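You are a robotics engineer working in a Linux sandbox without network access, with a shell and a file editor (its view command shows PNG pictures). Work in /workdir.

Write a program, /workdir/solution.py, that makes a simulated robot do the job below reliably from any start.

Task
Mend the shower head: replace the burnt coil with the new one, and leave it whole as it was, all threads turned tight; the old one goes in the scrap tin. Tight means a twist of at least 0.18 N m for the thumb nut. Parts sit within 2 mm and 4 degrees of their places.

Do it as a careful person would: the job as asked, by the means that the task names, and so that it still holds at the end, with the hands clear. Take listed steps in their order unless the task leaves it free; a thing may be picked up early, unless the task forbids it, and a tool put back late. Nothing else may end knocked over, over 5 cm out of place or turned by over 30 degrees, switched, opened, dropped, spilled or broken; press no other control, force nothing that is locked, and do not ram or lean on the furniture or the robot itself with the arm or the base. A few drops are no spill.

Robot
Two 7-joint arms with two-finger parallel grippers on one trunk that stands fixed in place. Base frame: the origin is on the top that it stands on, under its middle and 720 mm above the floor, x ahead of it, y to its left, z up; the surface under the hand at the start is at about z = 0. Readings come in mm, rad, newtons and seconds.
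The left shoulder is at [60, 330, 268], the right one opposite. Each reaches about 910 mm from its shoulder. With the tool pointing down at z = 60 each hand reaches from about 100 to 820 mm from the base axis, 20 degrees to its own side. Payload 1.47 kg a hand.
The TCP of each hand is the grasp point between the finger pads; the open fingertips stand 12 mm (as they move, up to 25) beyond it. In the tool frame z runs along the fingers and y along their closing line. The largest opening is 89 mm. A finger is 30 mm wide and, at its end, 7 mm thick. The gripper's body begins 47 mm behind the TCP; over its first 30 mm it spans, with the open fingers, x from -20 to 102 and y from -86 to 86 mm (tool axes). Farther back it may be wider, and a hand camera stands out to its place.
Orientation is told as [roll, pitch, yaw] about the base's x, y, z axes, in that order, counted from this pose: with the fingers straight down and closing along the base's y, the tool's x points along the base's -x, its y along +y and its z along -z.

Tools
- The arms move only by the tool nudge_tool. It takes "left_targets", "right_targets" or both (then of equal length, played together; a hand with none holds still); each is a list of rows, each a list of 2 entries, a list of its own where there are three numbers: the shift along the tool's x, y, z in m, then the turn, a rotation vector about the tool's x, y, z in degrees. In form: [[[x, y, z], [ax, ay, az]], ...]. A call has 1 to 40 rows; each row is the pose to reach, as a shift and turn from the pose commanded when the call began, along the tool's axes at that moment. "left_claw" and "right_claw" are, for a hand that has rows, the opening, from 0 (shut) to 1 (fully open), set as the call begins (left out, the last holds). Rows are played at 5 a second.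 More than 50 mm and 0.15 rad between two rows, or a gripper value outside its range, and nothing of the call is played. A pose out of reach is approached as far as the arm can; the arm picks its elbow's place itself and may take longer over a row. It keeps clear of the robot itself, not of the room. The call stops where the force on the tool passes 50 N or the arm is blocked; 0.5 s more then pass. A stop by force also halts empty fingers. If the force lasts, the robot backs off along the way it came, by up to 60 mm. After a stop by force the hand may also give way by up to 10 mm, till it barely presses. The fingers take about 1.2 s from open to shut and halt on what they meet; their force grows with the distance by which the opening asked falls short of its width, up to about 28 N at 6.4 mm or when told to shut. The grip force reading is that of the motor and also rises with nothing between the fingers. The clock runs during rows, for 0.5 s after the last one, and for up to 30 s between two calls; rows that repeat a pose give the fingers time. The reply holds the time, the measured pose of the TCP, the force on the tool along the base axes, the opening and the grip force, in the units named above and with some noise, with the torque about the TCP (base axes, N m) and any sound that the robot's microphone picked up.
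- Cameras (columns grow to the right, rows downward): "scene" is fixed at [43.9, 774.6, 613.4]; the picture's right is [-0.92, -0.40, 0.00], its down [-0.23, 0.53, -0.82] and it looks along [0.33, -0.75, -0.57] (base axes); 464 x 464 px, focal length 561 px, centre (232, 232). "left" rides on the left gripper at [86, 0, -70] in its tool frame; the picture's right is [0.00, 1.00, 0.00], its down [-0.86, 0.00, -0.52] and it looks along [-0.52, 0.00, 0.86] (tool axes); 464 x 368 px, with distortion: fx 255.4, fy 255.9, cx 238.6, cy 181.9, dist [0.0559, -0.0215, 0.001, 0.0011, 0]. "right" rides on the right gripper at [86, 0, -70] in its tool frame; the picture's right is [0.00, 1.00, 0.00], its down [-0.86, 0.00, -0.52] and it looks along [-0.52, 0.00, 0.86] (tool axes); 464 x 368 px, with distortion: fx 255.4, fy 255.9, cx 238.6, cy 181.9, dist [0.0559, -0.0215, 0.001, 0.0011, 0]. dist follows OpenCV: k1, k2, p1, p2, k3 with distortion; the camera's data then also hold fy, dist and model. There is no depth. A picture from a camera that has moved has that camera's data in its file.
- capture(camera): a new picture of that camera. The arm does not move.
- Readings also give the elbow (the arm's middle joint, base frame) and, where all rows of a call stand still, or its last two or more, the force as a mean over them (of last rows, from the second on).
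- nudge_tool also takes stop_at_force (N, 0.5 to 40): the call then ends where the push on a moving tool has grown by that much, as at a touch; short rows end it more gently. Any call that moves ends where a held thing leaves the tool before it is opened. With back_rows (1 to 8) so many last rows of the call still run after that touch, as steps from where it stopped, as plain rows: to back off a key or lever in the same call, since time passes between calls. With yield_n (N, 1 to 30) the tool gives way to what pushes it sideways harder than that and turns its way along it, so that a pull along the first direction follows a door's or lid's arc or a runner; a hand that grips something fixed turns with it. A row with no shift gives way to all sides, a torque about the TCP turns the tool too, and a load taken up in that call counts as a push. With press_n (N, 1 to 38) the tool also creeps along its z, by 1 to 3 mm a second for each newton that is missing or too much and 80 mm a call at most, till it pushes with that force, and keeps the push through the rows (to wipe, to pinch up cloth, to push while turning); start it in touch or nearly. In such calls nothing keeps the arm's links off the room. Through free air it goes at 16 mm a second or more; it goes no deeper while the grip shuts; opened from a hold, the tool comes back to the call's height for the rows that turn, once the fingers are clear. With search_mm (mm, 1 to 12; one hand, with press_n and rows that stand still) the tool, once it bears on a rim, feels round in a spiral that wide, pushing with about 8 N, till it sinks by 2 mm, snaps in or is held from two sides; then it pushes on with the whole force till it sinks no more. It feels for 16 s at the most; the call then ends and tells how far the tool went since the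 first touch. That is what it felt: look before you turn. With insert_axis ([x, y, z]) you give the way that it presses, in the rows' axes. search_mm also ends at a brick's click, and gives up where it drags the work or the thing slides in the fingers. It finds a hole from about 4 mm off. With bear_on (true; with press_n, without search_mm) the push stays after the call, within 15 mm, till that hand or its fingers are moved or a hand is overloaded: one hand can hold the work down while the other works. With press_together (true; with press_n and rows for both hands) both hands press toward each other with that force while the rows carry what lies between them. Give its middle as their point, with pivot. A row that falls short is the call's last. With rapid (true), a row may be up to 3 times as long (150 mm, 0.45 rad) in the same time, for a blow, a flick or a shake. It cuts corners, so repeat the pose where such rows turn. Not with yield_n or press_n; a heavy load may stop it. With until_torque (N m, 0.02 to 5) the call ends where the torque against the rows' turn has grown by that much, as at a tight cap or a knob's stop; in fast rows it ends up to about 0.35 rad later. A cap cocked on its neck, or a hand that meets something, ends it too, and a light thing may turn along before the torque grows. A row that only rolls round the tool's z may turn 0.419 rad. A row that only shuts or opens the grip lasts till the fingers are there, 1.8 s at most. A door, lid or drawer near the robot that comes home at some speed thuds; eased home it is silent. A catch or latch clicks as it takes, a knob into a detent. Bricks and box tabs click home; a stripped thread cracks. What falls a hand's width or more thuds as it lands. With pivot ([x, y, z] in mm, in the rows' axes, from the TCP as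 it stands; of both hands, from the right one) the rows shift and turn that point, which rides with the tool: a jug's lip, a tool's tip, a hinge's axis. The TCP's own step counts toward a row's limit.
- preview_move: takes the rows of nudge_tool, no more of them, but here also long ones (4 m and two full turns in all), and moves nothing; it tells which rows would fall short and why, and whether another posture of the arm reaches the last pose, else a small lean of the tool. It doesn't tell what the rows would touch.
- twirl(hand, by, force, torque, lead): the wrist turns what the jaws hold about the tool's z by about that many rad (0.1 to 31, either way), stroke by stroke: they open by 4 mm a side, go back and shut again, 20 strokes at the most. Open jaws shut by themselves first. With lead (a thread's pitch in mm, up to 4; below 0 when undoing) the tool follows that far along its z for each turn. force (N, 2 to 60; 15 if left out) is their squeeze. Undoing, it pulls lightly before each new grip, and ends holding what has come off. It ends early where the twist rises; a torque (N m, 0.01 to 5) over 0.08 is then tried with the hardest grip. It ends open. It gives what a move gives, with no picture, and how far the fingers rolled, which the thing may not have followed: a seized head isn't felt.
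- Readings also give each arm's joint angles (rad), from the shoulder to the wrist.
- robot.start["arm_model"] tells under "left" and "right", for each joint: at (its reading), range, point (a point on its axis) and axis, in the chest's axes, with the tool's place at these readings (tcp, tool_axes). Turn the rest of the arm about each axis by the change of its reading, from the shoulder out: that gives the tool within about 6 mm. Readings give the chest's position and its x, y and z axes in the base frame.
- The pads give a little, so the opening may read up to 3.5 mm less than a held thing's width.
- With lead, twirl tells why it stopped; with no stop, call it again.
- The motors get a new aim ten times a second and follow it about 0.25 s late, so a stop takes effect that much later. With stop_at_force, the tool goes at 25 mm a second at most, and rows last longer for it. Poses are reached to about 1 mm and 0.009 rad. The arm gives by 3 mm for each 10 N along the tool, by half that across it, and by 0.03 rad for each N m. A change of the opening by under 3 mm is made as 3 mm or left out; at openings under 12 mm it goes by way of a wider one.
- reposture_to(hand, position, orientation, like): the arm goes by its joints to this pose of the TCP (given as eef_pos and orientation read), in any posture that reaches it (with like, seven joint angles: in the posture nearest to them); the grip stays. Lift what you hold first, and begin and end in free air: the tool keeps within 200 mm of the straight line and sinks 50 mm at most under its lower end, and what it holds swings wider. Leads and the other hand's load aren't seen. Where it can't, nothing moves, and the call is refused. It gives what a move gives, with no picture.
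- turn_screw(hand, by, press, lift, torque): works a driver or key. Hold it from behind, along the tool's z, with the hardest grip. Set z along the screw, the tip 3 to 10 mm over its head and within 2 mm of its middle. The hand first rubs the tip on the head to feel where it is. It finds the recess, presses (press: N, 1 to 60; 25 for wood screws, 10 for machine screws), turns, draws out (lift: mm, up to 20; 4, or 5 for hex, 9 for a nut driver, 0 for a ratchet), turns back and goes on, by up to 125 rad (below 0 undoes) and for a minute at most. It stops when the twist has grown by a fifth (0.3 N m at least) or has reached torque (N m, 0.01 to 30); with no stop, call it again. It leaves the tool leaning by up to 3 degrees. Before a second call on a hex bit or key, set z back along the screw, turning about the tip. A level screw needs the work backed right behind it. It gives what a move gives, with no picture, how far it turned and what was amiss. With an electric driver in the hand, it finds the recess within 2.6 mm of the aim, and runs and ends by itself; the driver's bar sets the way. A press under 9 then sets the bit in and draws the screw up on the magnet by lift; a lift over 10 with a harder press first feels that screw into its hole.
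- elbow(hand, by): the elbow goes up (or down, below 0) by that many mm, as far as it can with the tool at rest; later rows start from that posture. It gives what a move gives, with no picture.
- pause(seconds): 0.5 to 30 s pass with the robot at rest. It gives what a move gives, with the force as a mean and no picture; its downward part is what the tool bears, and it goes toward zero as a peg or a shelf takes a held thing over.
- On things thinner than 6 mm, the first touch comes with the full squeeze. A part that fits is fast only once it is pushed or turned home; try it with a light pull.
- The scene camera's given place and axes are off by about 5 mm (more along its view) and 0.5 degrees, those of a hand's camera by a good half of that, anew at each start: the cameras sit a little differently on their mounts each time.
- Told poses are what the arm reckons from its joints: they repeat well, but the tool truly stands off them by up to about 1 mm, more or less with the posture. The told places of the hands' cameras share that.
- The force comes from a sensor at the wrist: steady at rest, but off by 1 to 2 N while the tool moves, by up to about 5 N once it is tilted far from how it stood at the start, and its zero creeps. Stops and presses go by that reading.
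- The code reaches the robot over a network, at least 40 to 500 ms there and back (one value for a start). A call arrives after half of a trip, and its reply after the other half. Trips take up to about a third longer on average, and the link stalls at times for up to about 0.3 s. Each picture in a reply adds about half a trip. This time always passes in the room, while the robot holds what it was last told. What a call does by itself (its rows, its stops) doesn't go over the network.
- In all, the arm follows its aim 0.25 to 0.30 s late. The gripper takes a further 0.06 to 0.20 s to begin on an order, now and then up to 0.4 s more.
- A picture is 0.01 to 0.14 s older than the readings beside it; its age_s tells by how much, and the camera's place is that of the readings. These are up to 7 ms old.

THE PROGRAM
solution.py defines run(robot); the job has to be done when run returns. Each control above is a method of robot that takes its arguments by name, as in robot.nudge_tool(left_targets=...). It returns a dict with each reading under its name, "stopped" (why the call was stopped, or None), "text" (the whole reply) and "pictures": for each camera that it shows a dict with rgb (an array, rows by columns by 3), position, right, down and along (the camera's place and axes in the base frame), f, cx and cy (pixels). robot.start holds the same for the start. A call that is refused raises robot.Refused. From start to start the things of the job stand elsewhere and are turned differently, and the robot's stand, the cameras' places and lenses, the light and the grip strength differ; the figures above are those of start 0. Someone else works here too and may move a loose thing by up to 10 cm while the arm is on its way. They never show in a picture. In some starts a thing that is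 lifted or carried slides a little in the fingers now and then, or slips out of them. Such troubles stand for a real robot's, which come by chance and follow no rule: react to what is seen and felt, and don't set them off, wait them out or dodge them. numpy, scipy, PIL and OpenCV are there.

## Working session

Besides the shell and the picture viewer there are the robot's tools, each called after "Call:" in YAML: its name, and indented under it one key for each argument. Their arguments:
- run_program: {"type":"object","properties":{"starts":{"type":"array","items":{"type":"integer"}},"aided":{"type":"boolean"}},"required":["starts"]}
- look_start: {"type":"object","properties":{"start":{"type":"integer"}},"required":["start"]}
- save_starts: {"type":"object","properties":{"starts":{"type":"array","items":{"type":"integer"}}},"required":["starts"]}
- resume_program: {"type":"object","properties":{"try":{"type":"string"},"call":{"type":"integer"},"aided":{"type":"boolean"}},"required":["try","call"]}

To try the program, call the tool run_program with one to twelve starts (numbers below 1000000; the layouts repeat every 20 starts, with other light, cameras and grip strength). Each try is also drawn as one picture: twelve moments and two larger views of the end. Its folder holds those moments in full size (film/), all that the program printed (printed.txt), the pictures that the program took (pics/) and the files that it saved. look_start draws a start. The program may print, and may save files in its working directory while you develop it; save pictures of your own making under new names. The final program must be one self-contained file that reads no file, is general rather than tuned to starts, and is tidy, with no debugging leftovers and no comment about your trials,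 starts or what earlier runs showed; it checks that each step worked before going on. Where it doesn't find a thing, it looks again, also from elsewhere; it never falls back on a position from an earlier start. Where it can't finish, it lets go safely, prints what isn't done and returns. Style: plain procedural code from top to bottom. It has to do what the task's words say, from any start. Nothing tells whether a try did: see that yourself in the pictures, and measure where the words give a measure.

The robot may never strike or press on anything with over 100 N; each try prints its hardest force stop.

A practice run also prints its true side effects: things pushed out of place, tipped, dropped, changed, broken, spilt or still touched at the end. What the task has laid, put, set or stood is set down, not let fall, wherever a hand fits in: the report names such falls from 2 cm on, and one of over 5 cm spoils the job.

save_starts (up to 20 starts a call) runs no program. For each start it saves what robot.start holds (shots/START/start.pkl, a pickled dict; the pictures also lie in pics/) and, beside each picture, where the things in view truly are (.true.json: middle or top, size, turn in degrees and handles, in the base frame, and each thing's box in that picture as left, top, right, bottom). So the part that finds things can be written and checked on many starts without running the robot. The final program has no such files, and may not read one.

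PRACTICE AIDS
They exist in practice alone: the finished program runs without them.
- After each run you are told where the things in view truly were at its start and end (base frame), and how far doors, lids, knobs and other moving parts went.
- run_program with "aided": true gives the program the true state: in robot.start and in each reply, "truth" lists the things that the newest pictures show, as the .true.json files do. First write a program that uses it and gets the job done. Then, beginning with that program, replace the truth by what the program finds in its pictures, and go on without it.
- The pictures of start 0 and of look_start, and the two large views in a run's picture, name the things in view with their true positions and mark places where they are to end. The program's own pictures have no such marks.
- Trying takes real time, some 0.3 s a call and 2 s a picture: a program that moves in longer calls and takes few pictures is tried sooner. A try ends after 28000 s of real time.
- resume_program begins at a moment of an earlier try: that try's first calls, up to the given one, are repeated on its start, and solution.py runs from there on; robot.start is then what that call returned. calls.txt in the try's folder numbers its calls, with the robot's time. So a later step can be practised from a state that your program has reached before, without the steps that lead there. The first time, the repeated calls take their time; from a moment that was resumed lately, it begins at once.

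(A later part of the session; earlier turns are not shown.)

```bash
cd /workdir/dev && wc -l p1_see.py p2_act.py dbg.py slip.py && cat build.sh && cat p1_see.py
```

```text
  470 p1_see.py
  700 p2_act.py
   75 dbg.py
   26 slip.py
 1271 total
cd /workdir/dev; cat p1_see.py p2_act.py "$@" > ../solution.py; python3 -c "import sys; sys.path.insert(0,'..'); import solution"
"""Replaces the burnt coil of an electric shower head that is held in a vice.

The right hand does the work and its camera does the looking: each thing is found by fitting
the edges of its shape to the pictures. Lengths are in mm and angles in degrees. A pose is a
4 x 4 matrix in the base frame; a part's origin is the middle of its underside.
"""
import cv2
import numpy as np
from numpy.linalg import inv, norm
from scipy.spatial.transform import Rotation

UP = np.array([0., 0., 1.])
BOARD_TOP, TIN_FLOOR, STUD_TIP = 9.0, 13.0, 138.0
NUT, PLATE, CHAMBER = 'thumb nut', 'spray plate', 'heating chamber'
BURNT, NEW, TIN, VICE = 'burnt coil', 'new coil', 'scrap tin', 'vice'

state = {}             # the robot, its last readings and what the hand holds
poses = {}             # where each thing was last seen or put
mount = np.zeros(6)    # shift and turn of the hand camera from its told place


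class Failed(Exception):
    """A step could not be done."""


# ---------------------------------------------------------------- shapes

def turn(x=0.0, y=0.0, z=0.0):
    """The pose that turns by a rotation vector."""
    pose = np.eye(4)
    pose[:3, :3] = Rotation.from_rotvec([x, y, z], degrees=True).as_matrix()
    return pose


def shift(x=0.0, y=0.0, z=0.0):
    pose = np.eye(4)
    pose[:3, 3] = x, y, z
    return pose


def carry(pose, points):
    return points @ pose[:3, :3].T + pose[:3, 3]


def tilt(pose):
    return np.degrees(np.arccos(np.clip(pose[2, 2], -1, 1)))


def heading(pose):
    """The turn about the vertical that is left when a pose is set upright."""
    return np.degrees(np.arctan2(pose[1, 0] - pose[0, 1], pose[0, 0] + pose[1, 1]))


def prism(corners, z0, z1, taper=1.0):
    """A convex solid: its face planes, its corners, and its edges cut into short pieces.

    A piece is a row of: middle, direction, the normals of its two faces, whether it is sharp.
    """
    n = len(corners)
    low, high = np.c_[corners, np.full(n, z0)], np.c_[corners * taper, np.full(n, z1)]
    sides = np.cross(np.roll(low, -1, 0) - low, high - low)
    sides /= norm(sides, axis=1, keepdims=True)
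    pieces = []
    for i in range(n):
        for a, b, other, sharp in ((low[i - 1], low[i], -UP, True), (high[i - 1], high[i], UP, True),
                                   (low[i], high[i], sides[i], n == 4)):
            cuts = max(1, round(norm(b - a) / 2.5))
            pieces += [[*(a + (b - a) * (k + 0.5) / cuts), *((b - a) / cuts), *sides[i - 1], *other, sharp]
                       for k in range(cuts)]
    planes = np.vstack([np.c_[sides, np.sum(sides * low, 1)], [0, 0, 1, z1], [0, 0, -1, -z0]])
    return dict(planes=planes, corners=np.vstack([low, high]), edges=np.array(pieces))


def cylinder(radius, z0, z1, top_radius=None, x=0.0, y=0.0):
    n = int(np.clip(radius * 2.5, 10, 60))
    angles = np.arange(n) * 2 * np.pi / n
    ring = np.c_[np.cos(angles), np.sin(angles)] * radius / np.cos(np.pi / n)
    return prism(ring + [x, y], z0, z1, (top_radius or radius) / radius)


def block(x0, x1, y0, y1, z0, z1):
    return prism(np.array([[x0, y0], [x1, y0], [x1, y1], [x0, y1]], float), z0, z1)


def leaning(solid, pose):
    """A solid moved to another pose, as an obstacle."""
    normals = solid['planes'][:, :3] @ pose[:3, :3].T
    return dict(planes=np.c_[normals, solid['planes'][:, 3] + normals @ pose[:3, 3]],
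                corners=carry(pose, solid['corners']))


def rim(solid, facing=1):
    """The edge of a hole in a level face that looks up (1) or down (-1): the solid's top edge."""
    edges = solid['edges'][solid['edges'][:, 11] == 1].copy()
    edges[:, 6:9] = edges[:, 9:12] = facing * UP
    return edges


def hole(radius, z, facing=1, x=0.0):
    return rim(cylinder(radius, z - 1, z, x=x), facing)


def shape(solids, marks=(), bulk=(), **facts):
    """A model. Its solids and marks show edges; its bulk only takes up room."""
    whole = [*solids, *bulk]
    corners = np.vstack([solid['corners'] for solid in whole])
    return dict(solids=whole, corners=corners, middle=UP * corners[:, 2].max() / 2,
                edges=np.vstack([solid['edges'] for solid in solids] + list(marks)), **facts)


def build_models():
    """seat: height of a mounted part; entry: where the stud meets it; hold: the TCP's height on it."""
    coil = dict(solids=[block(-18, 18, -10, 10, 0, 8), cylinder(16.2, 8, 32), cylinder(17.1, 32, 36)],
                marks=[hole(4.2, 36), hole(4.2, 0, -1), hole(2.1, 0, -1, 12), hole(2.1, 0, -1, -12)],
                seat=69.0, entry=0.0, hold=39.5, width=33.6, keyed=True)
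    return {
        NUT: shape([cylinder(14.7, 0, 15.4)], [hole(4.1, 15.4), hole(4.1, 0, -1)],
                   seat=129.0, entry=0.0, hold=28.5, width=30.0, tone='dark'),
        PLATE: shape([cylinder(58, 0, 33.3, 56.8), cylinder(56.8, 33.3, 37.6, 53), cylinder(20, 37.6, 51)],
                     [hole(4.4, 51)], rings=np.array([26.45, 33.86, 41.28, 48.69]), face=37.6,
                     seat=77.9, entry=34.0, hold=63.5, width=40.0, tone='light'),
        CHAMBER: shape([cylinder(27, 0, 49.2), cylinder(27, 49.2, 52, 25.9)], [hole(4.5, 52), hole(24, 0, -1)],
                       seat=59.0, entry=49.0, hold=53.0, width=54.0, tone='blue'),
        BURNT: shape(**coil, tone='dark'),
        NEW: shape(**coil, tone='light'),
        TIN: shape([], [rim(block(-57.3, 57.3, -47, 47, 0, 28))], keyed=True,
                   bulk=[block(x - 3, x + 3, -50, 50, 0, 27.9) for x in (-57, 57)]
                   + [block(-60, 60, y - 3, y + 3, 0, 27.9) for y in (-47, 47)]),
        VICE: shape([block(-51.5, 51.5, -124, 83.5, 9, 19), block(-39, 39, 62, 80.5, 19, 58),
                     block(-39, 39, -79.5, -62, 19, 58), block(-16, 16, -122, -103, 19, 51)],
                    bulk=[cylinder(58, 19, 81), cylinder(4, 81, STUD_TIP), block(0, 108, -42, 15, 9, 62),
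                          block(-48, 48, -147, -122, 9, 45)]),
    }


MODELS = build_models()
# The board and the room that the leaflet behind it may take, in the vice's frame; the robot's feet.
BOARD = block(-75, 195, -165, 505, 0, BOARD_TOP)
LEAFLET = leaning(block(0, 200, -400, 800, -20, 300), shift(x=212) @ turn(y=24))
STANDS = [cylinder(62, 0, 125), cylinder(62, 0, 20, x=60, y=330), cylinder(62, 0, 20, x=60, y=-330)]


# ---------------------------------------------------------------- pictures

def fingertip(opening):
    """How far the fingertips stand beyond the TCP."""
    return np.interp(opening, [30, 50, 70, 89], [25, 23, 18.5, 12])


def prepare(picture, tool, opening):
    """A view: the picture without its distortion, its edge strengths, and where the fingers are."""
    lens = np.array([[picture['f'], 0, picture['cx']], [0, picture['fy'], picture['cy']], [0, 0, 1]])
    rgb = np.asarray(picture['rgb'], np.float32)
    maps = cv2.initUndistortRectifyMap(lens, np.asarray(picture['dist'], float), None, lens,
                                       rgb.shape[1::-1], cv2.CV_32F)
    rgb = np.clip(cv2.remap(rgb, *maps, cv2.INTER_CUBIC, borderMode=cv2.BORDER_REPLICATE), 0, 255)
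    tone = cv2.GaussianBlur(np.sqrt(rgb + 4), (0, 0), 0.7)
    gx, gy = (cv2.Sobel(tone, cv2.CV_32F, *order, scale=1 / 8) for order in ((1, 0), (0, 1)))
    xx, xy, yy = (gx * gx).mean(2), (gx * gy).mean(2), (gy * gy).mean(2)
    oriented = []
    for angle in np.arange(12) * np.pi / 6:
        energy = (xx - yy) * np.cos(angle) + 2 * xy * np.sin(angle) - 0.4 * (xx + yy)
        strength = np.sqrt(np.maximum(energy, 0))
        oriented.append(cv2.GaussianBlur(cv2.dilate(strength / (strength + 0.2), np.ones((3, 3))), (0, 0), 1.0))
    fingers = [block(-16, 16, *sorted((side * opening / 2, side * (opening / 2 + 14))), -60, fingertip(opening) + 1)
               for side in (-1, 1)]
    return dict(rgb=rgb, tensor=np.dstack([xx, xy, yy]), oriented=np.array(oriented), dots=dark_dots(rgb),
                lens=lens, camera=camera_pose(picture), tool=tool, fingers=fingers)


def camera_pose(picture):
    pose = shift(*picture['position'])
    pose[:3, :3] = np.transpose([picture['right'], picture['down'], picture['along']])
    return pose


def dark_dots(rgb):
    """Pixel positions of small dark spots, such as the nozzles."""
    hollows = cv2.morphologyEx(np.sqrt(rgb.mean(2) + 4), cv2.MORPH_BLACKHAT, np.ones((7, 7)))
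    depth = cv2.GaussianBlur(hollows, (0, 0), 0.9)
    peaks = (depth >= cv2.dilate(depth, np.ones((7, 7)))) & (depth > 0.7)
    row, col = np.array(np.nonzero(peaks[1:-1, 1:-1])) + 1
    found = []
    for index, down, right in ((col, 0, 1), (row, 1, 0)):
        before, middle, after = (depth[row + k * down, col + k * right] for k in (-1, 0, 1))
        found.append(index + (before - after) / (before - 2 * middle + after - 1e-6) / 2)
    return np.transpose(found)


def true_camera(view, error=None):
    error = mount if error is None else error
    return view['camera'] @ shift(*error[:3]) @ turn(*error[3:])


def project(view, points, error=None):
    local = carry(inv(true_camera(view, error)), points)
    return local[..., :2] / np.maximum(local[..., 2:], 1) * np.diag(view['lens'])[:2] + view['lens'][:2, 2]


def sample(image, pixels):
    pixels = pixels.astype(np.float32)
    return cv2.remap(image, pixels[..., 0], pixels[..., 1], cv2.INTER_LINEAR, borderMode=cv2.BORDER_REPLICATE)


def hidden(points, eye, solids):
    """Which points are screened from the eye by any of the solids."""
    result = np.zeros(len(points), bool)
    for solid in solids:
        normals, offsets = solid['planes'][:, :3], solid['planes'][:, 3]
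        slope = (eye - points) @ normals.T + 1e-9
        crossing = (offsets - 0.15 - points @ normals.T) / slope
        result |= np.where(slope < 0, crossing, 0).max(1).clip(0) < np.where(slope > 0, crossing, 1).min(1)
    return result


def in_picture(view, model, pose, points, directions):
    """Of edge pieces of a model those in sight: mask, pixels, pixel normals and lengths in pixels."""
    eye = true_camera(view)[:3, 3]
    to_tool = inv(view['tool'])
    pixels = project(view, carry(pose, points))
    along = project(view, carry(pose, points + directions)) - pixels
    length = norm(along, axis=1) + 1e-6
    seen = np.all((pixels > 3) & (pixels < np.array(view['rgb'].shape[1::-1]) - 4), 1)
    seen &= ~hidden(points, carry(inv(pose), eye), model['solids'])
    seen &= ~hidden(carry(to_tool @ pose, points), carry(to_tool, eye), view['fingers'])
    return seen, pixels[seen], (along[:, ::-1] * [1, -1] / length[:, None])[seen], length[seen]


def outline(view, model, pose):
    """The edges that a model at this pose shows: its points, their pixels, normals and lengths."""
    edges = model['edges']
    sight = carry(inv(pose), true_camera(view)[:3, 3]) - edges[:, :3]
    first, second = np.sum(sight * edges[:, 6:9], 1) > 0, np.sum(sight * edges[:, 9:12], 1) > 0
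    edges = edges[(first != second) | (first & (edges[:, 12] > 0))]
    seen, *rest = in_picture(view, model, pose, edges[:, :3], edges[:, 3:6])
    return (edges[seen, :3], *rest)


def edge_matches(view, model, pose, reach):
    """Rows of: model point, its pixel normal, length, distance to the picture's edge, its clearness."""
    points, pixels, normals, length = outline(view, model, pose)
    if not len(points):
        return np.zeros((0, 8))
    steps = np.arange(-reach - 0.5, reach + 0.51, 0.5)
    xx, xy, yy = np.moveaxis(sample(view['tensor'], pixels[:, None] + steps[:, None] * normals[:, None]), 2, 0)
    nx, ny = normals[:, :1], normals[:, 1:]
    across = xx * nx * nx + 2 * xy * nx * ny + yy * ny * ny
    strength = np.sqrt(np.maximum(3 * across - 2 * (xx + yy), 0))
    left, middle, right = strength[:, :-2], strength[:, 1:-1], strength[:, 2:]
    clear = middle / (middle + 0.2) * (middle >= left) * (middle > right)
    best = np.arange(len(points)), np.argmax(clear / (1 + (steps[1:-1] / reach) ** 2), 1)
    fine = (left - right)[best] / np.minimum((left - 2 * middle + right)[best], -1e-6) / 4
    return np.c_[points, normals, length, steps[1:-1][best[1]] + np.clip(fine, -0.5, 0.5), clear[best]]


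def dot_matches(view, model, pose):
    """Like edge_matches, for the rings of nozzles on the plate's face."""
    camera = inv(pose) @ true_camera(view)
    rays = np.c_[view['dots'], np.ones(len(view['dots']))] @ inv(view['lens']).T @ camera[:3, :3].T
    spots = (camera[:3, 3] + rays * (model['face'] - camera[2, 3]) / rays[:, 2:])[:, :2]
    radius = norm(spots, axis=1)
    ring = model['rings'][np.abs(radius[:, None] - model['rings']).argmin(1)]
    near = np.abs(radius - ring) < 3.5
    outward = spots[near] / radius[near, None]
    points = np.c_[outward * ring[near, None], np.full(len(outward), model['face'])]
    seen, pixels, normals, _ = in_picture(view, model, pose, points, np.c_[outward[:, ::-1] * [-1, 1], 0 * ring[near]])
    offsets = np.sum((view['dots'][near][seen] - pixels) * normals, 1)
    return np.c_[points[seen], normals, np.full(len(offsets), 12), offsets, np.ones(len(offsets))]


def matches(view, model, pose, reach):
    found = edge_matches(view, model, pose, reach)
    return np.vstack([found, dot_matches(view, model, pose)]) if 'rings' in model else found


def agreement(views, model, pose):
    """How well the views bear out a pose, from 0 to 1."""
    length, offsets, clear = np.vstack([matches(view, model, pose, 2) for view in views])[:, 5:].T
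    return np.sum(length * clear * np.exp(-(offsets / 1.3) ** 2)) / max(length.sum(), 60)


def refine(views, model, pose, spread, axes=np.eye(3), calibrate=False):
    """Fits a pose to the views, and with calibrate the camera's mount as well.

    spread tells how far the pose may be off along and about the given axes.
    """
    pivot = shift(*carry(pose, model['middle']))
    pivot[:3, :3] = axes
    rest = inv(pivot) @ pose
    spread = np.r_[spread, [2, 2, 4, 0.25, 0.25, 0.25] if calibrate else []] + 1e-3
    values = np.r_[np.zeros(6), mount]
    free = len(spread)
    for reach in (5, 4, 3, 2, 2, 1.5, 1.5):
        matrix, pull = np.diag(spread ** -2.0), -values[:free] / spread ** 2
        trials = values + np.vstack([np.zeros(12), np.eye(12)[:free] * 0.01])
        moved = [pivot @ shift(*trial[:3]) @ turn(*trial[3:6]) @ rest for trial in trials]
        for view in views:
            found = matches(view, model, moved[0], reach)
            length, offsets, clear = found[:, 5:].T
            pixels = np.array([project(view, carry(p, found[:, :3]), trial[6:]) for p, trial in zip(moved, trials)])
            slopes = np.sum((pixels[1:] - pixels[0]) * found[:, 3:5], 2) / 0.01
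            weight = length * clear ** 2 / (1 + (2 * offsets / reach) ** 2) ** 2 / reach / 2
            matrix += slopes * weight @ slopes.T
            pull += slopes @ (weight * offsets)
        values[:free] += np.linalg.solve(matrix, pull)
        mount[:] = values[6:]
    return pivot @ shift(*values[:3]) @ turn(*values[3:6]) @ rest


def grid(span, step, levels=(0,)):
    steps = np.arange(-span, span + step / 2, step)
    return np.array([[x, y, z] for x in steps for y in steps for z in levels], float)


def best_shift(views, model, pose, shifts):
    """The shift of a pose that brings its outline onto most edges: its score and the shifted pose."""
    found, total = np.zeros(len(shifts)), 40.0
    for view in views:
        points, _, normals, length = outline(view, model, pose)
        some = slice(None, None, 1 + len(points) // 90)
        pixels = np.rint(project(view, carry(pose, points[some]) + shifts[:, None])).astype(int)
        facing = np.rint(np.arctan2(normals[some, 1], normals[some, 0]) * 12 / np.pi).astype(int) % 12
        rows, cols = view['rgb'].shape[:2]
        strength = view['oriented'][facing, pixels[..., 1].clip(0, rows - 1), pixels[..., 0].clip(0, cols - 1)]
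        found += strength @ length[some] * some.step
        total += length[some].sum() * some.step
    return found.max() / total, shift(*shifts[found.argmax()]) @ pose


def best_spin(views, model, pose):
    """The pose turned about the part's own axis, if it is keyed and the views bear out another turn better."""
    spins = range(-88, 89, 4) if model.get('keyed') else [0]
    return pose @ turn(z=max(spins, key=lambda spin: agreement(views, model, pose @ turn(z=spin)) - 0.015 * (spin != 0)))


def covered(view, solids, pose):
    """The pixels that these solids cover."""
    mask = np.zeros(view['rgb'].shape[:2], np.uint8)
    for solid in solids:
        pixels = project(view, carry(pose, solid['corners'])).clip(-2000, 2000)
        cv2.fillConvexPoly(mask, cv2.convexHull(np.rint(pixels).astype(np.int32)), 1)
    return mask


def right_tone(views, model, pose):
    """Whether a thing at this pose has the part's colour."""
    if 'tone' not in model:
        return True
    colours = []
    for view in views:
        inside = covered(view, model['solids'], pose) > covered(view, view['fingers'], view['tool'])
        colours.append(view['rgb'][inside] / np.percentile(view['rgb'], 70, axis=(0, 1)))
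    colours = np.vstack(colours)
    if len(colours) < 20:
        return False
    brightness, blueness = np.percentile(colours.mean(1), 85), np.median(colours[:, 2] - 2 * colours[:, 0])
    if model['tone'] == 'blue':
        return blueness > -0.15
    return blueness < 0 and (brightness > 0.85 if model['tone'] == 'light' else brightness < 0.95)


# ---------------------------------------------------------------- finding things in views

def resting_poses(name, coarse):
    """The ways in which a thing can stand, lean or lie, each with its middle over the origin."""
    model = MODELS[name]
    spins = range(0, 180, 15) if model.get('keyed') else [0]
    if name == TIN:
        ways = [turn(z=spin) for spin in range(0, 180, 10)]
    elif coarse:
        ways = [turn(z=spin) for spin in spins[::4]]
        ways += [turn(z=way) @ turn(y=90) @ turn(z=90) for way in range(0, 360, 30)]
    else:
        ways = [turn(x=flip) @ turn(z=spin) for flip in (0, 180) for spin in spins]
        ways += [turn(z=way) @ turn(y=20) @ turn(z=spin) for way in range(0, 360, 45) for spin in spins[::2]]
        ways += [turn(z=way) @ turn(y=90) @ turn(z=spin) for way in range(0, 360, 15)
                 for spin in ([62, 90, 118] if model.get('keyed') else [0])]
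    if name == PLATE:
        ways = [way for way in ways if abs(way[2, 2]) > 0.5]
    return [shift(*-carry(way, model['middle'])[:2], -carry(way, model['corners'])[:, 2].min()) @ way for way in ways]


def scan(views, model, ways, tiles):
    """The best fit on each 90 mm tile, best first."""
    found = [max((best_shift(views, model, tile @ way, grid(45, 3.75)) for way in ways), key=lambda fit: fit[0])
             for tile in tiles]
    return [pose for _, pose in sorted(found, key=lambda fit: -fit[0])]


def without_known(view, name):
    """The view with the edges of the other known things blanked."""
    mask = covered(view, STANDS, np.eye(4)) | covered(view, [LEAFLET], poses[VICE])
    for other, pose in poses.items():
        if other != name:
            mask |= covered(view, MODELS[other]['solids'], pose)
    return dict(view, oriented=view['oriented'] * (1 - cv2.dilate(mask, np.ones((3, 3), np.uint8))))


def likely_places(views, name):
    """Where on and around the board a loose thing may be, best first."""
    tiles = [poses[VICE] @ shift(x, y, BOARD_TOP / 2) for x in range(-200, 200, 90) for y in range(-210, 560, 90)]
    views = [without_known(view, name) for view in views]
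    places = []
    for pose in scan(views, MODELS[name], resting_poses(name, True), tiles):
        place = carry(pose, MODELS[name]['middle'])
        if right_tone(views, MODELS[name], pose) and all(norm(place - other) > 30 for other in places):
            places.append(place)
    return places


def stands(pose):
    return tilt(pose) < 0.1


def fit_near(views, name, place):
    """The pose of a loose thing that lies near a place, in whatever way."""
    model = MODELS[name]
    shifts = grid(15, 2.5, (0, BOARD_TOP))
    fits = sorted((best_shift(views, model, shift(*place[:2]) @ way, shifts) for way in resting_poses(name, False)),
                  key=lambda fit: -fit[0])
    fits = [refine(views, model, pose, [3, 3, 3, 8, 8, 10]) for _, pose in fits[:8]]
    pose = max(fits, key=lambda fit: agreement(views, model, fit) + 0.02 * fit[2, 2])
    level = min((0, BOARD_TOP, TIN_FLOOR), key=lambda z: abs(z - pose[2, 3]))
    if tilt(pose) < 7 and abs(pose[2, 3] - level) < 3.5:
        pose = refine(views, model, shift(*pose[:2, 3], level) @ turn(z=heading(pose)), [3, 3, 0, 0, 0, 10])
    return pose


def follow(views, name, pose):
    """Corrects a pose that is nearly known. None if the last view doesn't show the thing there."""
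    model = MODELS[name]
    spread = [3, 3, 0, 0, 0, 5 if model.get('keyed') else 0] if stands(pose) else [3, 3, 1, 2, 2, 3]
    fits = [refine(views, model, guess, spread) for guess in (pose, best_shift(views[-1:], model, pose, grid(6, 1.5))[1])]
    fits = [refine(views, model, best_spin(views, model, fit), spread) if model.get('keyed') else fit for fit in fits]
    scores = [agreement(views[-1:], model, fit) for fit in fits + [pose]]
    return (fits + [pose])[np.argmax(np.add(scores, [0.03, 0.03, 0]))] if max(scores) > 0.36 else None


def closed_head():
    """The plate with the nut on it, as one model."""
    plate = MODELS[PLATE]
    low = MODELS[NUT]['seat'] - plate['seat']
    return shape([*plate['solids'], cylinder(14.7, low, low + 15.4)], [hole(4.1, low + 15.4)],
                 rings=plate['rings'], face=plate['face'])


def likely_heads(views):
    tiles = [shift(x, y, MODELS[PLATE]['seat']) for x in range(150, 520, 90) for y in range(-360, 361, 90)]
    return scan(views, closed_head(), [np.eye(4)], tiles)


def calibrate_on_head(views, pose):
    """Measures the head's axis and the camera's mount from views taken all round it."""
    head = closed_head()
    mount[:] = 0
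    matrix, seen = [], []
    for view in views:
        rough = best_shift([view], head, pose, grid(21, 1.5, (-6, 0, 6)))[1]
        seen.append(refine([view], head, rough, [4, 4, 6, 0, 0, 0])[:3, 3] - pose[:3, 3])
        matrix.append(np.c_[np.eye(3)[:, :2], -view['camera'][:3, :3]])
    solution = np.linalg.lstsq(np.vstack(matrix), np.concatenate(seen), rcond=None)[0]
    mount[:3] = solution[2:]
    pose = refine(views, head, shift(*solution[:2]) @ pose, [3, 3, 0, 0, 0, 0], calibrate=True)
    return pose if min(agreement([view], head, pose) for view in views) > 0.42 else None


def fit_turn(views, model, pose, span):
    """Finds how a thing of known place is turned about the vertical."""
    fits = [best_shift(views, model, pose @ turn(z=spin), grid(0, 1)) for spin in range(0, span, 3)]
    return refine(views, model, max(fits, key=lambda fit: fit[0])[1], [0.3, 0.3, 0, 0, 0, 5])
```

```bash
cd /workdir/dev && sed -n 1,480p p2_act.py
```

```text
# ---------------------------------------------------------------- moving the hand
# A station is a hand pose as six numbers: x, y, z, roll, pitch, yaw, with the yaw not wrapped.

DOWN = turn(y=180)
STILL = [[0, 0, 0], [0, 0, 0]]
FULL_OPENING = 89.0
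SHOULDER = np.array([60., -330.])
WORK_YAW = -95.0       # leaves the wrist room to turn both ways anywhere on the bench


class Mishap(Exception):
    """Something happened that calls for a new look and another attempt."""


def reading(name):
    return np.array(state['reply']['right_' + name], float)


def station_pose(station):
    pose = shift(*station[:3])
    pose[:3, :3] = Rotation.from_euler('xyz', station[3:], degrees=True).as_matrix()
    return pose @ DOWN


def middle_yaw(pose):
    """The yaw that puts the wrist in the middle of its range, with the hand at this place."""
    x, y = pose[:2, 3] - SHOULDER
    return np.degrees(np.arctan2(y, x)) - 180


def station_of(pose, near=None):
    near = middle_yaw(pose) if near is None else near
    roll, pitch, yaw = Rotation.from_matrix((pose @ DOWN)[:3, :3]).as_euler('xyz', degrees=True)
    return np.r_[pose[:3, 3], roll, pitch, near + (yaw - near + 180) % 360 - 180]


def hand():
    return station_pose(np.r_[reading('eef_pos'), np.degrees(reading('orientation'))])


def here():
    return station_of(hand(), middle_yaw(hand()) - np.degrees(reading('joint angles')[6]))


def between(start, end, step, angle):
    count = int(max(norm((end - start)[:3]) / step, norm((end - start)[3:]) / angle)) + 1
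    return [start + (end - start) * (k + 1) / count for k in range(count)]


def rows_from(start, stations):
    rows = []
    for station in stations:
        move = inv(start) @ station_pose(station)
        rotation = Rotation.from_matrix(move[:3, :3]).as_rotvec(degrees=True)
        if rows and norm(rotation - rows[-1][1]) > 180:      # past half a turn
            rotation *= 1 - 360 / norm(rotation)
        rows.append([(move[:3, 3] / 1000).tolist(), rotation.tolist()])
    return rows


def gripping(name):
    return -6 < reading('opening') - MODELS[name]['width'] < 9


def nudge(rows, **options):
    """Plays rows with the right hand. Returns why the call was stopped, if it was."""
    state['reply'] = state['robot'].nudge_tool(right_targets=rows, **options)
    state['snapped'] |= 'heard: snap' in state['reply']['text']
    name = state['held']
    if name and not gripping(name):
        state['held'] = None
        raise Mishap(f'the {name} slipped out of the fingers')
    return state['reply']['stopped']


def move(station, step=40.0, **options):
    """Moves along a straight line. Returns why it stopped on the way, if it did."""
    for _ in range(len(between(here(), station, step, 7.5)) // 22 + 2):
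        stations = between(here(), station, step, 7.5)
        stopped = nudge(rows_from(hand(), stations[:22]), **options)
        if stopped or (len(stations) <= 22 and norm((here() - station)[:3]) < 4):
            return stopped
    return 'the arm fell short'


def move_freely(station, step=40.0, **options):
    stopped = move(station, step, **options)
    if stopped:
        raise Mishap(stopped)


def move_up(distance, step=40.0, **options):
    return move(here() + [0, 0, distance, 0, 0, 0], step, **options)


def settle(pose):
    """Brings the hand onto a nearby pose as exactly as the arm will."""
    for _ in range(4):
        off = inv(hand()) @ pose
        if norm(off[:2, 3]) < 0.45 and abs(off[2, 3]) < 1 and tilt(off) < 0.6 and abs(heading(off)) < 0.8:
            return
        move_freely(station_of(pose, here()[5]), 10)


def set_jaws(opening):
    if opening:
        state['held'] = None
    nudge([STILL], right_claw=min(opening / FULL_OPENING, 1))


def press(force, **options):
    """Pushes straight down with this force, and eases off again."""
    down = (-hand()[2, :3]).tolist()
    nudge([STILL] * 10, press_n=force, insert_axis=down, **(options or dict(yield_n=2)))
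    nudge([STILL] * 8, press_n=1, insert_axis=down, yield_n=1)


def look():
    picture = state['robot'].capture(camera='right')['pictures']['right']
    return prepare(picture, camera_pose(picture) @ state['camera_to_tool'], reading('opening'))


# ---------------------------------------------------------------- keeping clear

def hand_points(opening):
    """Points on the hand in the tool frame, each with the room that it needs."""
    points = [(x, side * (opening / 2 + out), z, room) for side in (-1, 1) for x in (-15, 0, 15)
              for out, z, room in ((0, 25, 0.5), (7, 25, 0.5), (9, 12, 3), (14, 0, 4), (22, -15, 5), (32, -30, 6))]
    points += [(x, y, z, 9) for x in np.linspace(-20, 102, 9) for y in np.linspace(-86, 86, 11) for z in (-47, -77)]
    points += [(x, y, -115, 12) for x in np.linspace(-45, 110, 7) for y in (-50, -25, 0, 25, 50)]
    points += [(55 * np.cos(a), 55 * np.sin(a), z, 12) for a in np.arange(8) * np.pi / 4 for z in (-150, -200, -250)]
    return np.array(points, float)


def distances(points, skip=(), ground=True):
    """How far each point is from the nearest known thing, near enough."""
    groups = [(MODELS[name]['solids'], pose) for name, pose in poses.items() if name not in skip]
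    groups.append((STANDS, np.eye(4)))
    if VICE in poses:
        groups.append(([LEAFLET, BOARD] if ground else [LEAFLET], poses[VICE]))
    nearest = points[:, 2].copy() if ground else np.full(len(points), np.inf)
    for solids, pose in groups:
        local = carry(inv(pose), points)
        for solid in solids:
            nearest = np.minimum(nearest, (local @ solid['planes'][:, :3].T - solid['planes'][:, 3]).max(1))
    return nearest


def has_room(pose, points, skip=()):
    return np.all(distances(carry(pose, points[:, :3]), skip) > points[:, 3])


def route(end, opening):
    """Stations that lead straight to the end, or else up, across at the lowest clear height, and down."""
    points = hand_points(opening) + [0, 0, 0, 8]
    if state['held']:
        load = carry(state['grip'], MODELS[state['held']]['corners'])
        points = np.vstack([points, np.c_[load, np.full(len(load), 14)]])
    start = here()
    if all(has_room(station_pose(station), points) for station in [start] + between(start, end, 25, 12)):
        return [start, end]
    for z in max(start[2], end[2]) + np.arange(0, 260, 12):
        first, second = np.r_[start[:2], z, start[3:]], np.r_[end[:2], z, end[3:]]
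        if all(has_room(station_pose(station), points) for station in between(first, second, 25, 12)):
            return [first, second, end]
    return None


def within_reach(stations):
    path = [here()]
    for station in stations:
        path += between(path[-1], station, 150, 40)
    reply = state['robot'].preview_move(right_targets=rows_from(hand(), path[1:41]))
    return 'fall short' not in reply['text']


def can_serve(pose, hover, opening, skip=()):
    """Whether the hand has room at a pose and gets there by way of the hover pose."""
    if abs(station_of(pose)[5] - middle_yaw(pose)) > 160 or not has_room(pose, hand_points(opening), skip):
        return False
    way = route(station_of(hover), opening)
    return bool(way) and within_reach(way + [station_of(pose, way[-1][5])])


def travel(pose, opening=None):
    """Goes to a pose in free air, setting the jaws on the way if an opening is given."""
    way = route(station_of(pose), max(opening or 0, reading('opening')))
    if way is None:
        raise Mishap('there is no clear way for the hand')
    for station in way:
        claw = dict(right_claw=min(opening / FULL_OPENING, 1)) if opening and station is not way[0] else {}
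        if claw or np.abs(station - here()).max() > 3:
            move_freely(station, **claw)
            opening = None if claw else opening


# ---------------------------------------------------------------- looking for things

SURVEYS = ([(340, -130, 380, 0, 22, 0), (340, 130, 380, 0, 22, 0)],
           [(280, 220, 320, 0, 0, -150), (280, 0, 320, 0, 0, -180), (300, -220, 320, 0, 0, -180)],
           [(340, -300, 340, 0, 22, -90), (340, -50, 340, 0, 22, -90), (340, 200, 340, 0, 22, -90)])


def views_from(stations, count=None):
    """Pictures from those of these stations that the hand can get to."""
    views = []
    for station in stations:
        pose = station_pose(station)
        if len(views) != count and can_serve(pose, pose, FULL_OPENING):
            travel(pose, FULL_OPENING)
            views.append(look())
    return views


def look_round(place, z):
    """Two close pictures of a place, from different sides."""
    yaws = sorted(range(-270, 31, 60), key=lambda yaw: abs(yaw - WORK_YAW) + abs(yaw - here()[5]) / 2)
    return views_from([(*place[:2], height, 0, 0, yaw) for height in (z, z + 60, z + 120) for yaw in yaws], 2)


def seat_of(name):
    """A part's pose in the mounted head. The coil's pins stand along the vice."""
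    return poses[VICE] @ shift(z=MODELS[name]['seat']) @ turn(z=90 if MODELS[name].get('keyed') else 0)


def on_stud(name):
    return name in poses and norm((poses[name] - poses[VICE])[:2, 3]) < 5


def see_on_stud(name):
    """The pose of a part that sits anywhere on the stud, or None."""
    model = MODELS[name]
    views = look_round(poses[VICE][:2, 3], 190)
    if len(views) < 2:
        return None
    rises = np.outer(np.arange(-1, STUD_TIP - model['entry'] - model['seat'] + 2), UP)
    fits = [best_shift(views, model, seat_of(name) @ turn(z=spin), rises)
            for spin in (range(0, 180, 6) if model.get('keyed') else [0])]
    pose = refine(views, model, max(fits, key=lambda fit: fit[0])[1], [0.5, 0.5, 1, 0, 0, 5])
    return pose if agreement(views, model, pose) > 0.36 and right_tone(views, model, pose) else None


def find(name, overview=()):
    """Looks over the bench for a loose thing, and then closely at the likely places."""
    model = MODELS[name]
    poses.pop(name, None)
    for stations in ([None] if overview else []) + list(SURVEYS):
        views = views_from(stations) if stations else overview
        for place in likely_places(views, name)[:3] if views else []:
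            views = look_round(place, 150)
            if len(views) < 2:
                continue
            pose = fit_near(views, name, place)
            if agreement(views, model, pose) > 0.45 and right_tone(views, model, pose):
                poses[name] = pose
                return
        pose = see_on_stud(name) if stations and 'seat' in model else None
        if pose is not None:
            poses[name] = pose
            return
    raise Failed(f'the {name} was not found')


def find_head():
    """Finds the head in its vice and calibrates the camera on its nozzles. Returns views of the bench."""
    for stations in SURVEYS:
        mount[:] = 0
        overview = views_from(stations)
        for guess in likely_heads(overview)[:2] if overview else []:
            views = views_from([(*guess[:2, 3], z, 0, 0, yaw)
                                for z, yaw in ((260, -20), (175, -20), (200, -110), (175, -200), (260, -200))])
            pose = calibrate_on_head(views, guess) if len(views) > 3 else None
            if pose is not None:
                poses[VICE] = fit_turn(views, MODELS[VICE], shift(*pose[:2, 3]), 360)
                poses[VICE][:2, 3] = pose[:2, 3]
                poses.update({name: seat_of(name) for name in (NUT, PLATE, CHAMBER, BURNT)})
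                return overview
    raise Failed('the shower head was not found')


# ---------------------------------------------------------------- picking up and setting down

def jaw_opening(name):
    return MODELS[name]['width'] + 19


def end_grips(name, pose):
    """Hand poses that take a part from its top along its axis, best first.

    A coil has ten flats and is taken by two of them, with the long side of its foot to the camera.
    """
    model = MODELS[name]
    spins = range(0, 360, 36 if model.get('keyed') else 15)
    grips = [pose @ shift(z=model['hold']) @ turn(z=spin) @ DOWN for spin in spins]
    costs = [abs(station_of(grip)[5] - WORK_YAW) + (8 * abs(spin % 180 - 90) if model.get('keyed') else 0)
             for spin, grip in zip(spins, grips)]
    return [grips[k] for k in np.argsort(costs)]


def side_grips(name, pose):
    """Hand poses that take a lying part across its axis; the first leans so that it can stand it up."""
    model = MODELS[name]
    top = np.degrees(np.arctan2(pose[1, 2], pose[0, 2]))
    spot = carry(pose, 1.5 * model['middle'])
    ways = [(0, -25, top + 180), (0, 0, top + 180), (0, 0, top), (0, 25, top), (0, -25, top), (0, 25, top + 180)]
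    ways += [(roll, 0, yaw) for roll in (-18, 18) for yaw in (top + 180, top)]
    return [station_pose([*spot, roll, pitch, yaw])
            @ shift(z=model['width'] / 2 - (37 if roll else 33 if pitch else 29)) for roll, pitch, yaw in ways]


def fit_in_hand(view, name, grip):
    """Where a view shows the held part in the tool frame, allowing for a slide or a swing."""
    model, tool = MODELS[name], view['tool']
    slides = grid(12, 1.5)[:, [0, 2, 1]] @ tool[:3, :3].T
    fits = [tool @ grip] + [best_shift([view], model, tool @ shift(z=15) @ turn(y=swing) @ shift(z=-15) @ grip,
                                       slides)[1] for swing in (-24, -16, -8, 0, 8, 16, 24)]
    fits = [refine([view], model, fit, [2, 0.2, 2, 0.3, 3, 2], tool[:3, :3]) for fit in fits]
    scores = np.array([agreement([view], model, fit) for fit in fits])
    scores[0] += 0.04
    fit = best_spin([view], model, fits[scores.argmax()])
    fit = refine([view], model, fit, [2, 0.2, 2, 0.3, 3, 2], tool[:3, :3]) if model.get('keyed') else fit
    return inv(tool) @ fit, scores.max()


def grasp(name):
    """Closes the jaws on a part, watching on the way down that it is still there."""
    pose, opening = poses[name], jaw_opening(name)
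    if tilt(pose) > 135:
        raise Failed(f'the {name} stands on its head')
    grips = (end_grips(name, pose) if tilt(pose) < 30 else []) + (side_grips(name, pose) if tilt(pose) > 10 else [])
    grip = next((grip for grip in grips if can_serve(grip, grip @ shift(z=-85), opening, [name])), None)
    if grip is None:
        raise Failed(f'the hand cannot get at the {name}')
    grip = inv(pose) @ grip
    travel(pose @ grip @ shift(z=-85), opening)
    views = []
    for back in (40, 0, None):
        views.append(look())
        pose = follow(views, name, pose)
        if pose is None:
            del poses[name]
            raise Mishap(f'the {name} is not where it was')
        if back is not None:
            move_freely(station_of(pose @ grip @ shift(z=-back), here()[5]), 5 if back == 0 else 15, stop_at_force=6)
    settle(pose @ grip)
    set_jaws(0)
    view = look()
    pose = follow([view], name, pose)
    del poses[name]
    if pose is None or not gripping(name):
        raise Mishap(f'the jaws did not get the {name}')
    grip = inv(view['tool']) @ pose
    state.update(held=name, grip=grip, seen=fit_in_hand(view, name, grip)[0])


def check_grip():
    """Looks whether the held part has slid in the fingers, and if so allows for it."""
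    name = state['held']
    seen, score = fit_in_hand(look(), name, state['seen'])
    if score < 0.3:
        return
    slide = seen @ inv(state['seen'])
    corners = carry(state['grip'], MODELS[name]['corners'])
    if norm(carry(slide, corners) - corners, axis=1).mean() > 1.0:
        state.update(grip=slide @ state['grip'], seen=seen)


def hand_for(target):
    return target @ inv(state['grip'])


def height_over(target):
    """How far the held part is above a pose."""
    return (hand() @ state['grip'] - target)[2, 3]


def bring(targets, above):
    """Carries the held part over the first of these poses that the hand can serve, and returns that pose."""
    opening = jaw_opening(state['held'])
    for target in targets:
        if can_serve(hand_for(target), shift(z=above) @ hand_for(target), opening):
            travel(shift(z=above) @ hand_for(target))
            check_grip()
            settle(shift(z=above) @ hand_for(target))
            return target
    raise Failed(f'the hand cannot bring the {state["held"]} to its place')


def lower_to(target, below=6.0):
    """Lowers the held part till it touches, slowly near the target. Returns its height over the target."""
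    if height_over(target) > 12 and move_up(9 - height_over(target), 5, stop_at_force=4):
        return height_over(target)
    move_up(-below - height_over(target), 1.5, stop_at_force=3)
    return height_over(target)


def let_go(level):
    """Opens the jaws on a part that rests at this level, and lifts the hand clear of it."""
    name, pose = state['held'], hand() @ state['grip']
    poses[name] = shift(*pose[:2, 3], level) @ turn(z=heading(pose)) if tilt(pose) < 20 else pose
    set_jaws(jaw_opening(name))
    move_freely(here() + [0, 0, 55, 0, 0, 0], 20)


def set_down(target):
    """Lowers the held part onto its place, lets go, and looks that it stays there."""
    name = state['held']
    if lower_to(target) > 8 and lower_to(target) > 8:
        state['taken'].append(target)
        raise Mishap(f'something is in the way under the {name}')
    let_go(target[2, 3])
    pose = follow([look()], name, poses.pop(name))
    if pose is None:
        raise Mishap(f'the {name} is not seen where it was set down')
    poses[name] = pose


def free_places(name, room):
    """Places on the board with this much room round the part, those near the head first."""
    radius = norm(MODELS[name]['corners'][:, :2], axis=1).max()
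    low, high = BOARD['corners'].min(0) + radius + 10, BOARD['corners'].max(0) - radius - 10
    places = np.array([[x, y, BOARD_TOP] for x in np.arange(low[0], high[0], 12) for y in np.arange(low[1], high[1], 12)])
    places = carry(poses[VICE], places[np.argsort(norm(places, axis=1))])
    gaps = np.min([distances(places + z * UP, ground=False) for z in (5, 30)]
                  + [norm(places - pose[:3, 3], axis=1) - 20 for pose in [*poses.values(), *state['taken']]], 0)
    return places[gaps > radius + room]


def upright_at(place, yaws):
    """Standing poses of the held part at a place, for these yaws of the hand."""
    return [shift(*place) @ turn(z=yaw - station_of(inv(state['grip']))[5]) for yaw in yaws]


def swing():
    """The angle between the held part's axis and the fingers."""
    return 180 - tilt(state['grip'])


def laid_out(name, places):
    """Lying poses of the held part at these places from which the next grip can stand it up."""
    lying = hand() @ state['grip']
    lying[:2, 3] -= carry(lying, MODELS[name]['middle'])[:2]
    lying[2, 3] -= carry(lying, MODELS[name]['corners'])[:, 2].min()
    top = np.degrees(np.arctan2(lying[1, 2], lying[0, 2]))
    targets = [shift(*place) @ turn(z=way - top) @ lying for way in (135, 180, 90, -90) for place in places]
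    return [target for target in targets if has_room(side_grips(name, target)[0], hand_points(FULL_OPENING))]


def park():
    """Stands the held part on a free place of the board or, from a grip that cannot, lays it there."""
    name = state['held']
    if swing() < 40:
        targets = [target for room in (50, 30, 12) for yaws in ([-90], [-45, -150])
                   for place in free_places(name, room) for target in upright_at(place, yaws)]
    else:
        places = free_places(name, 50)[::3]
        targets = [target for place in places for target in upright_at(place, (-155, -125))] + laid_out(name, places)
    set_down(bring(targets, 25))


def pick_up(name):
    """Takes a part from its top and lifts it free, standing it up first if it lies or leans."""
    for _ in range(4):
        if name not in poses:
            find(name)
        mounted = on_stud(name)
        grasp(name)
        if mounted:
            take_off_stud(name)
        else:
            move_freely(here() + [0, 0, 25, 0, 0, 0], 10)
        if swing() < 10:
            return
        park()
    raise Failed(f'the {name} could not be stood up')


# ---------------------------------------------------------------- work on the stud
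```

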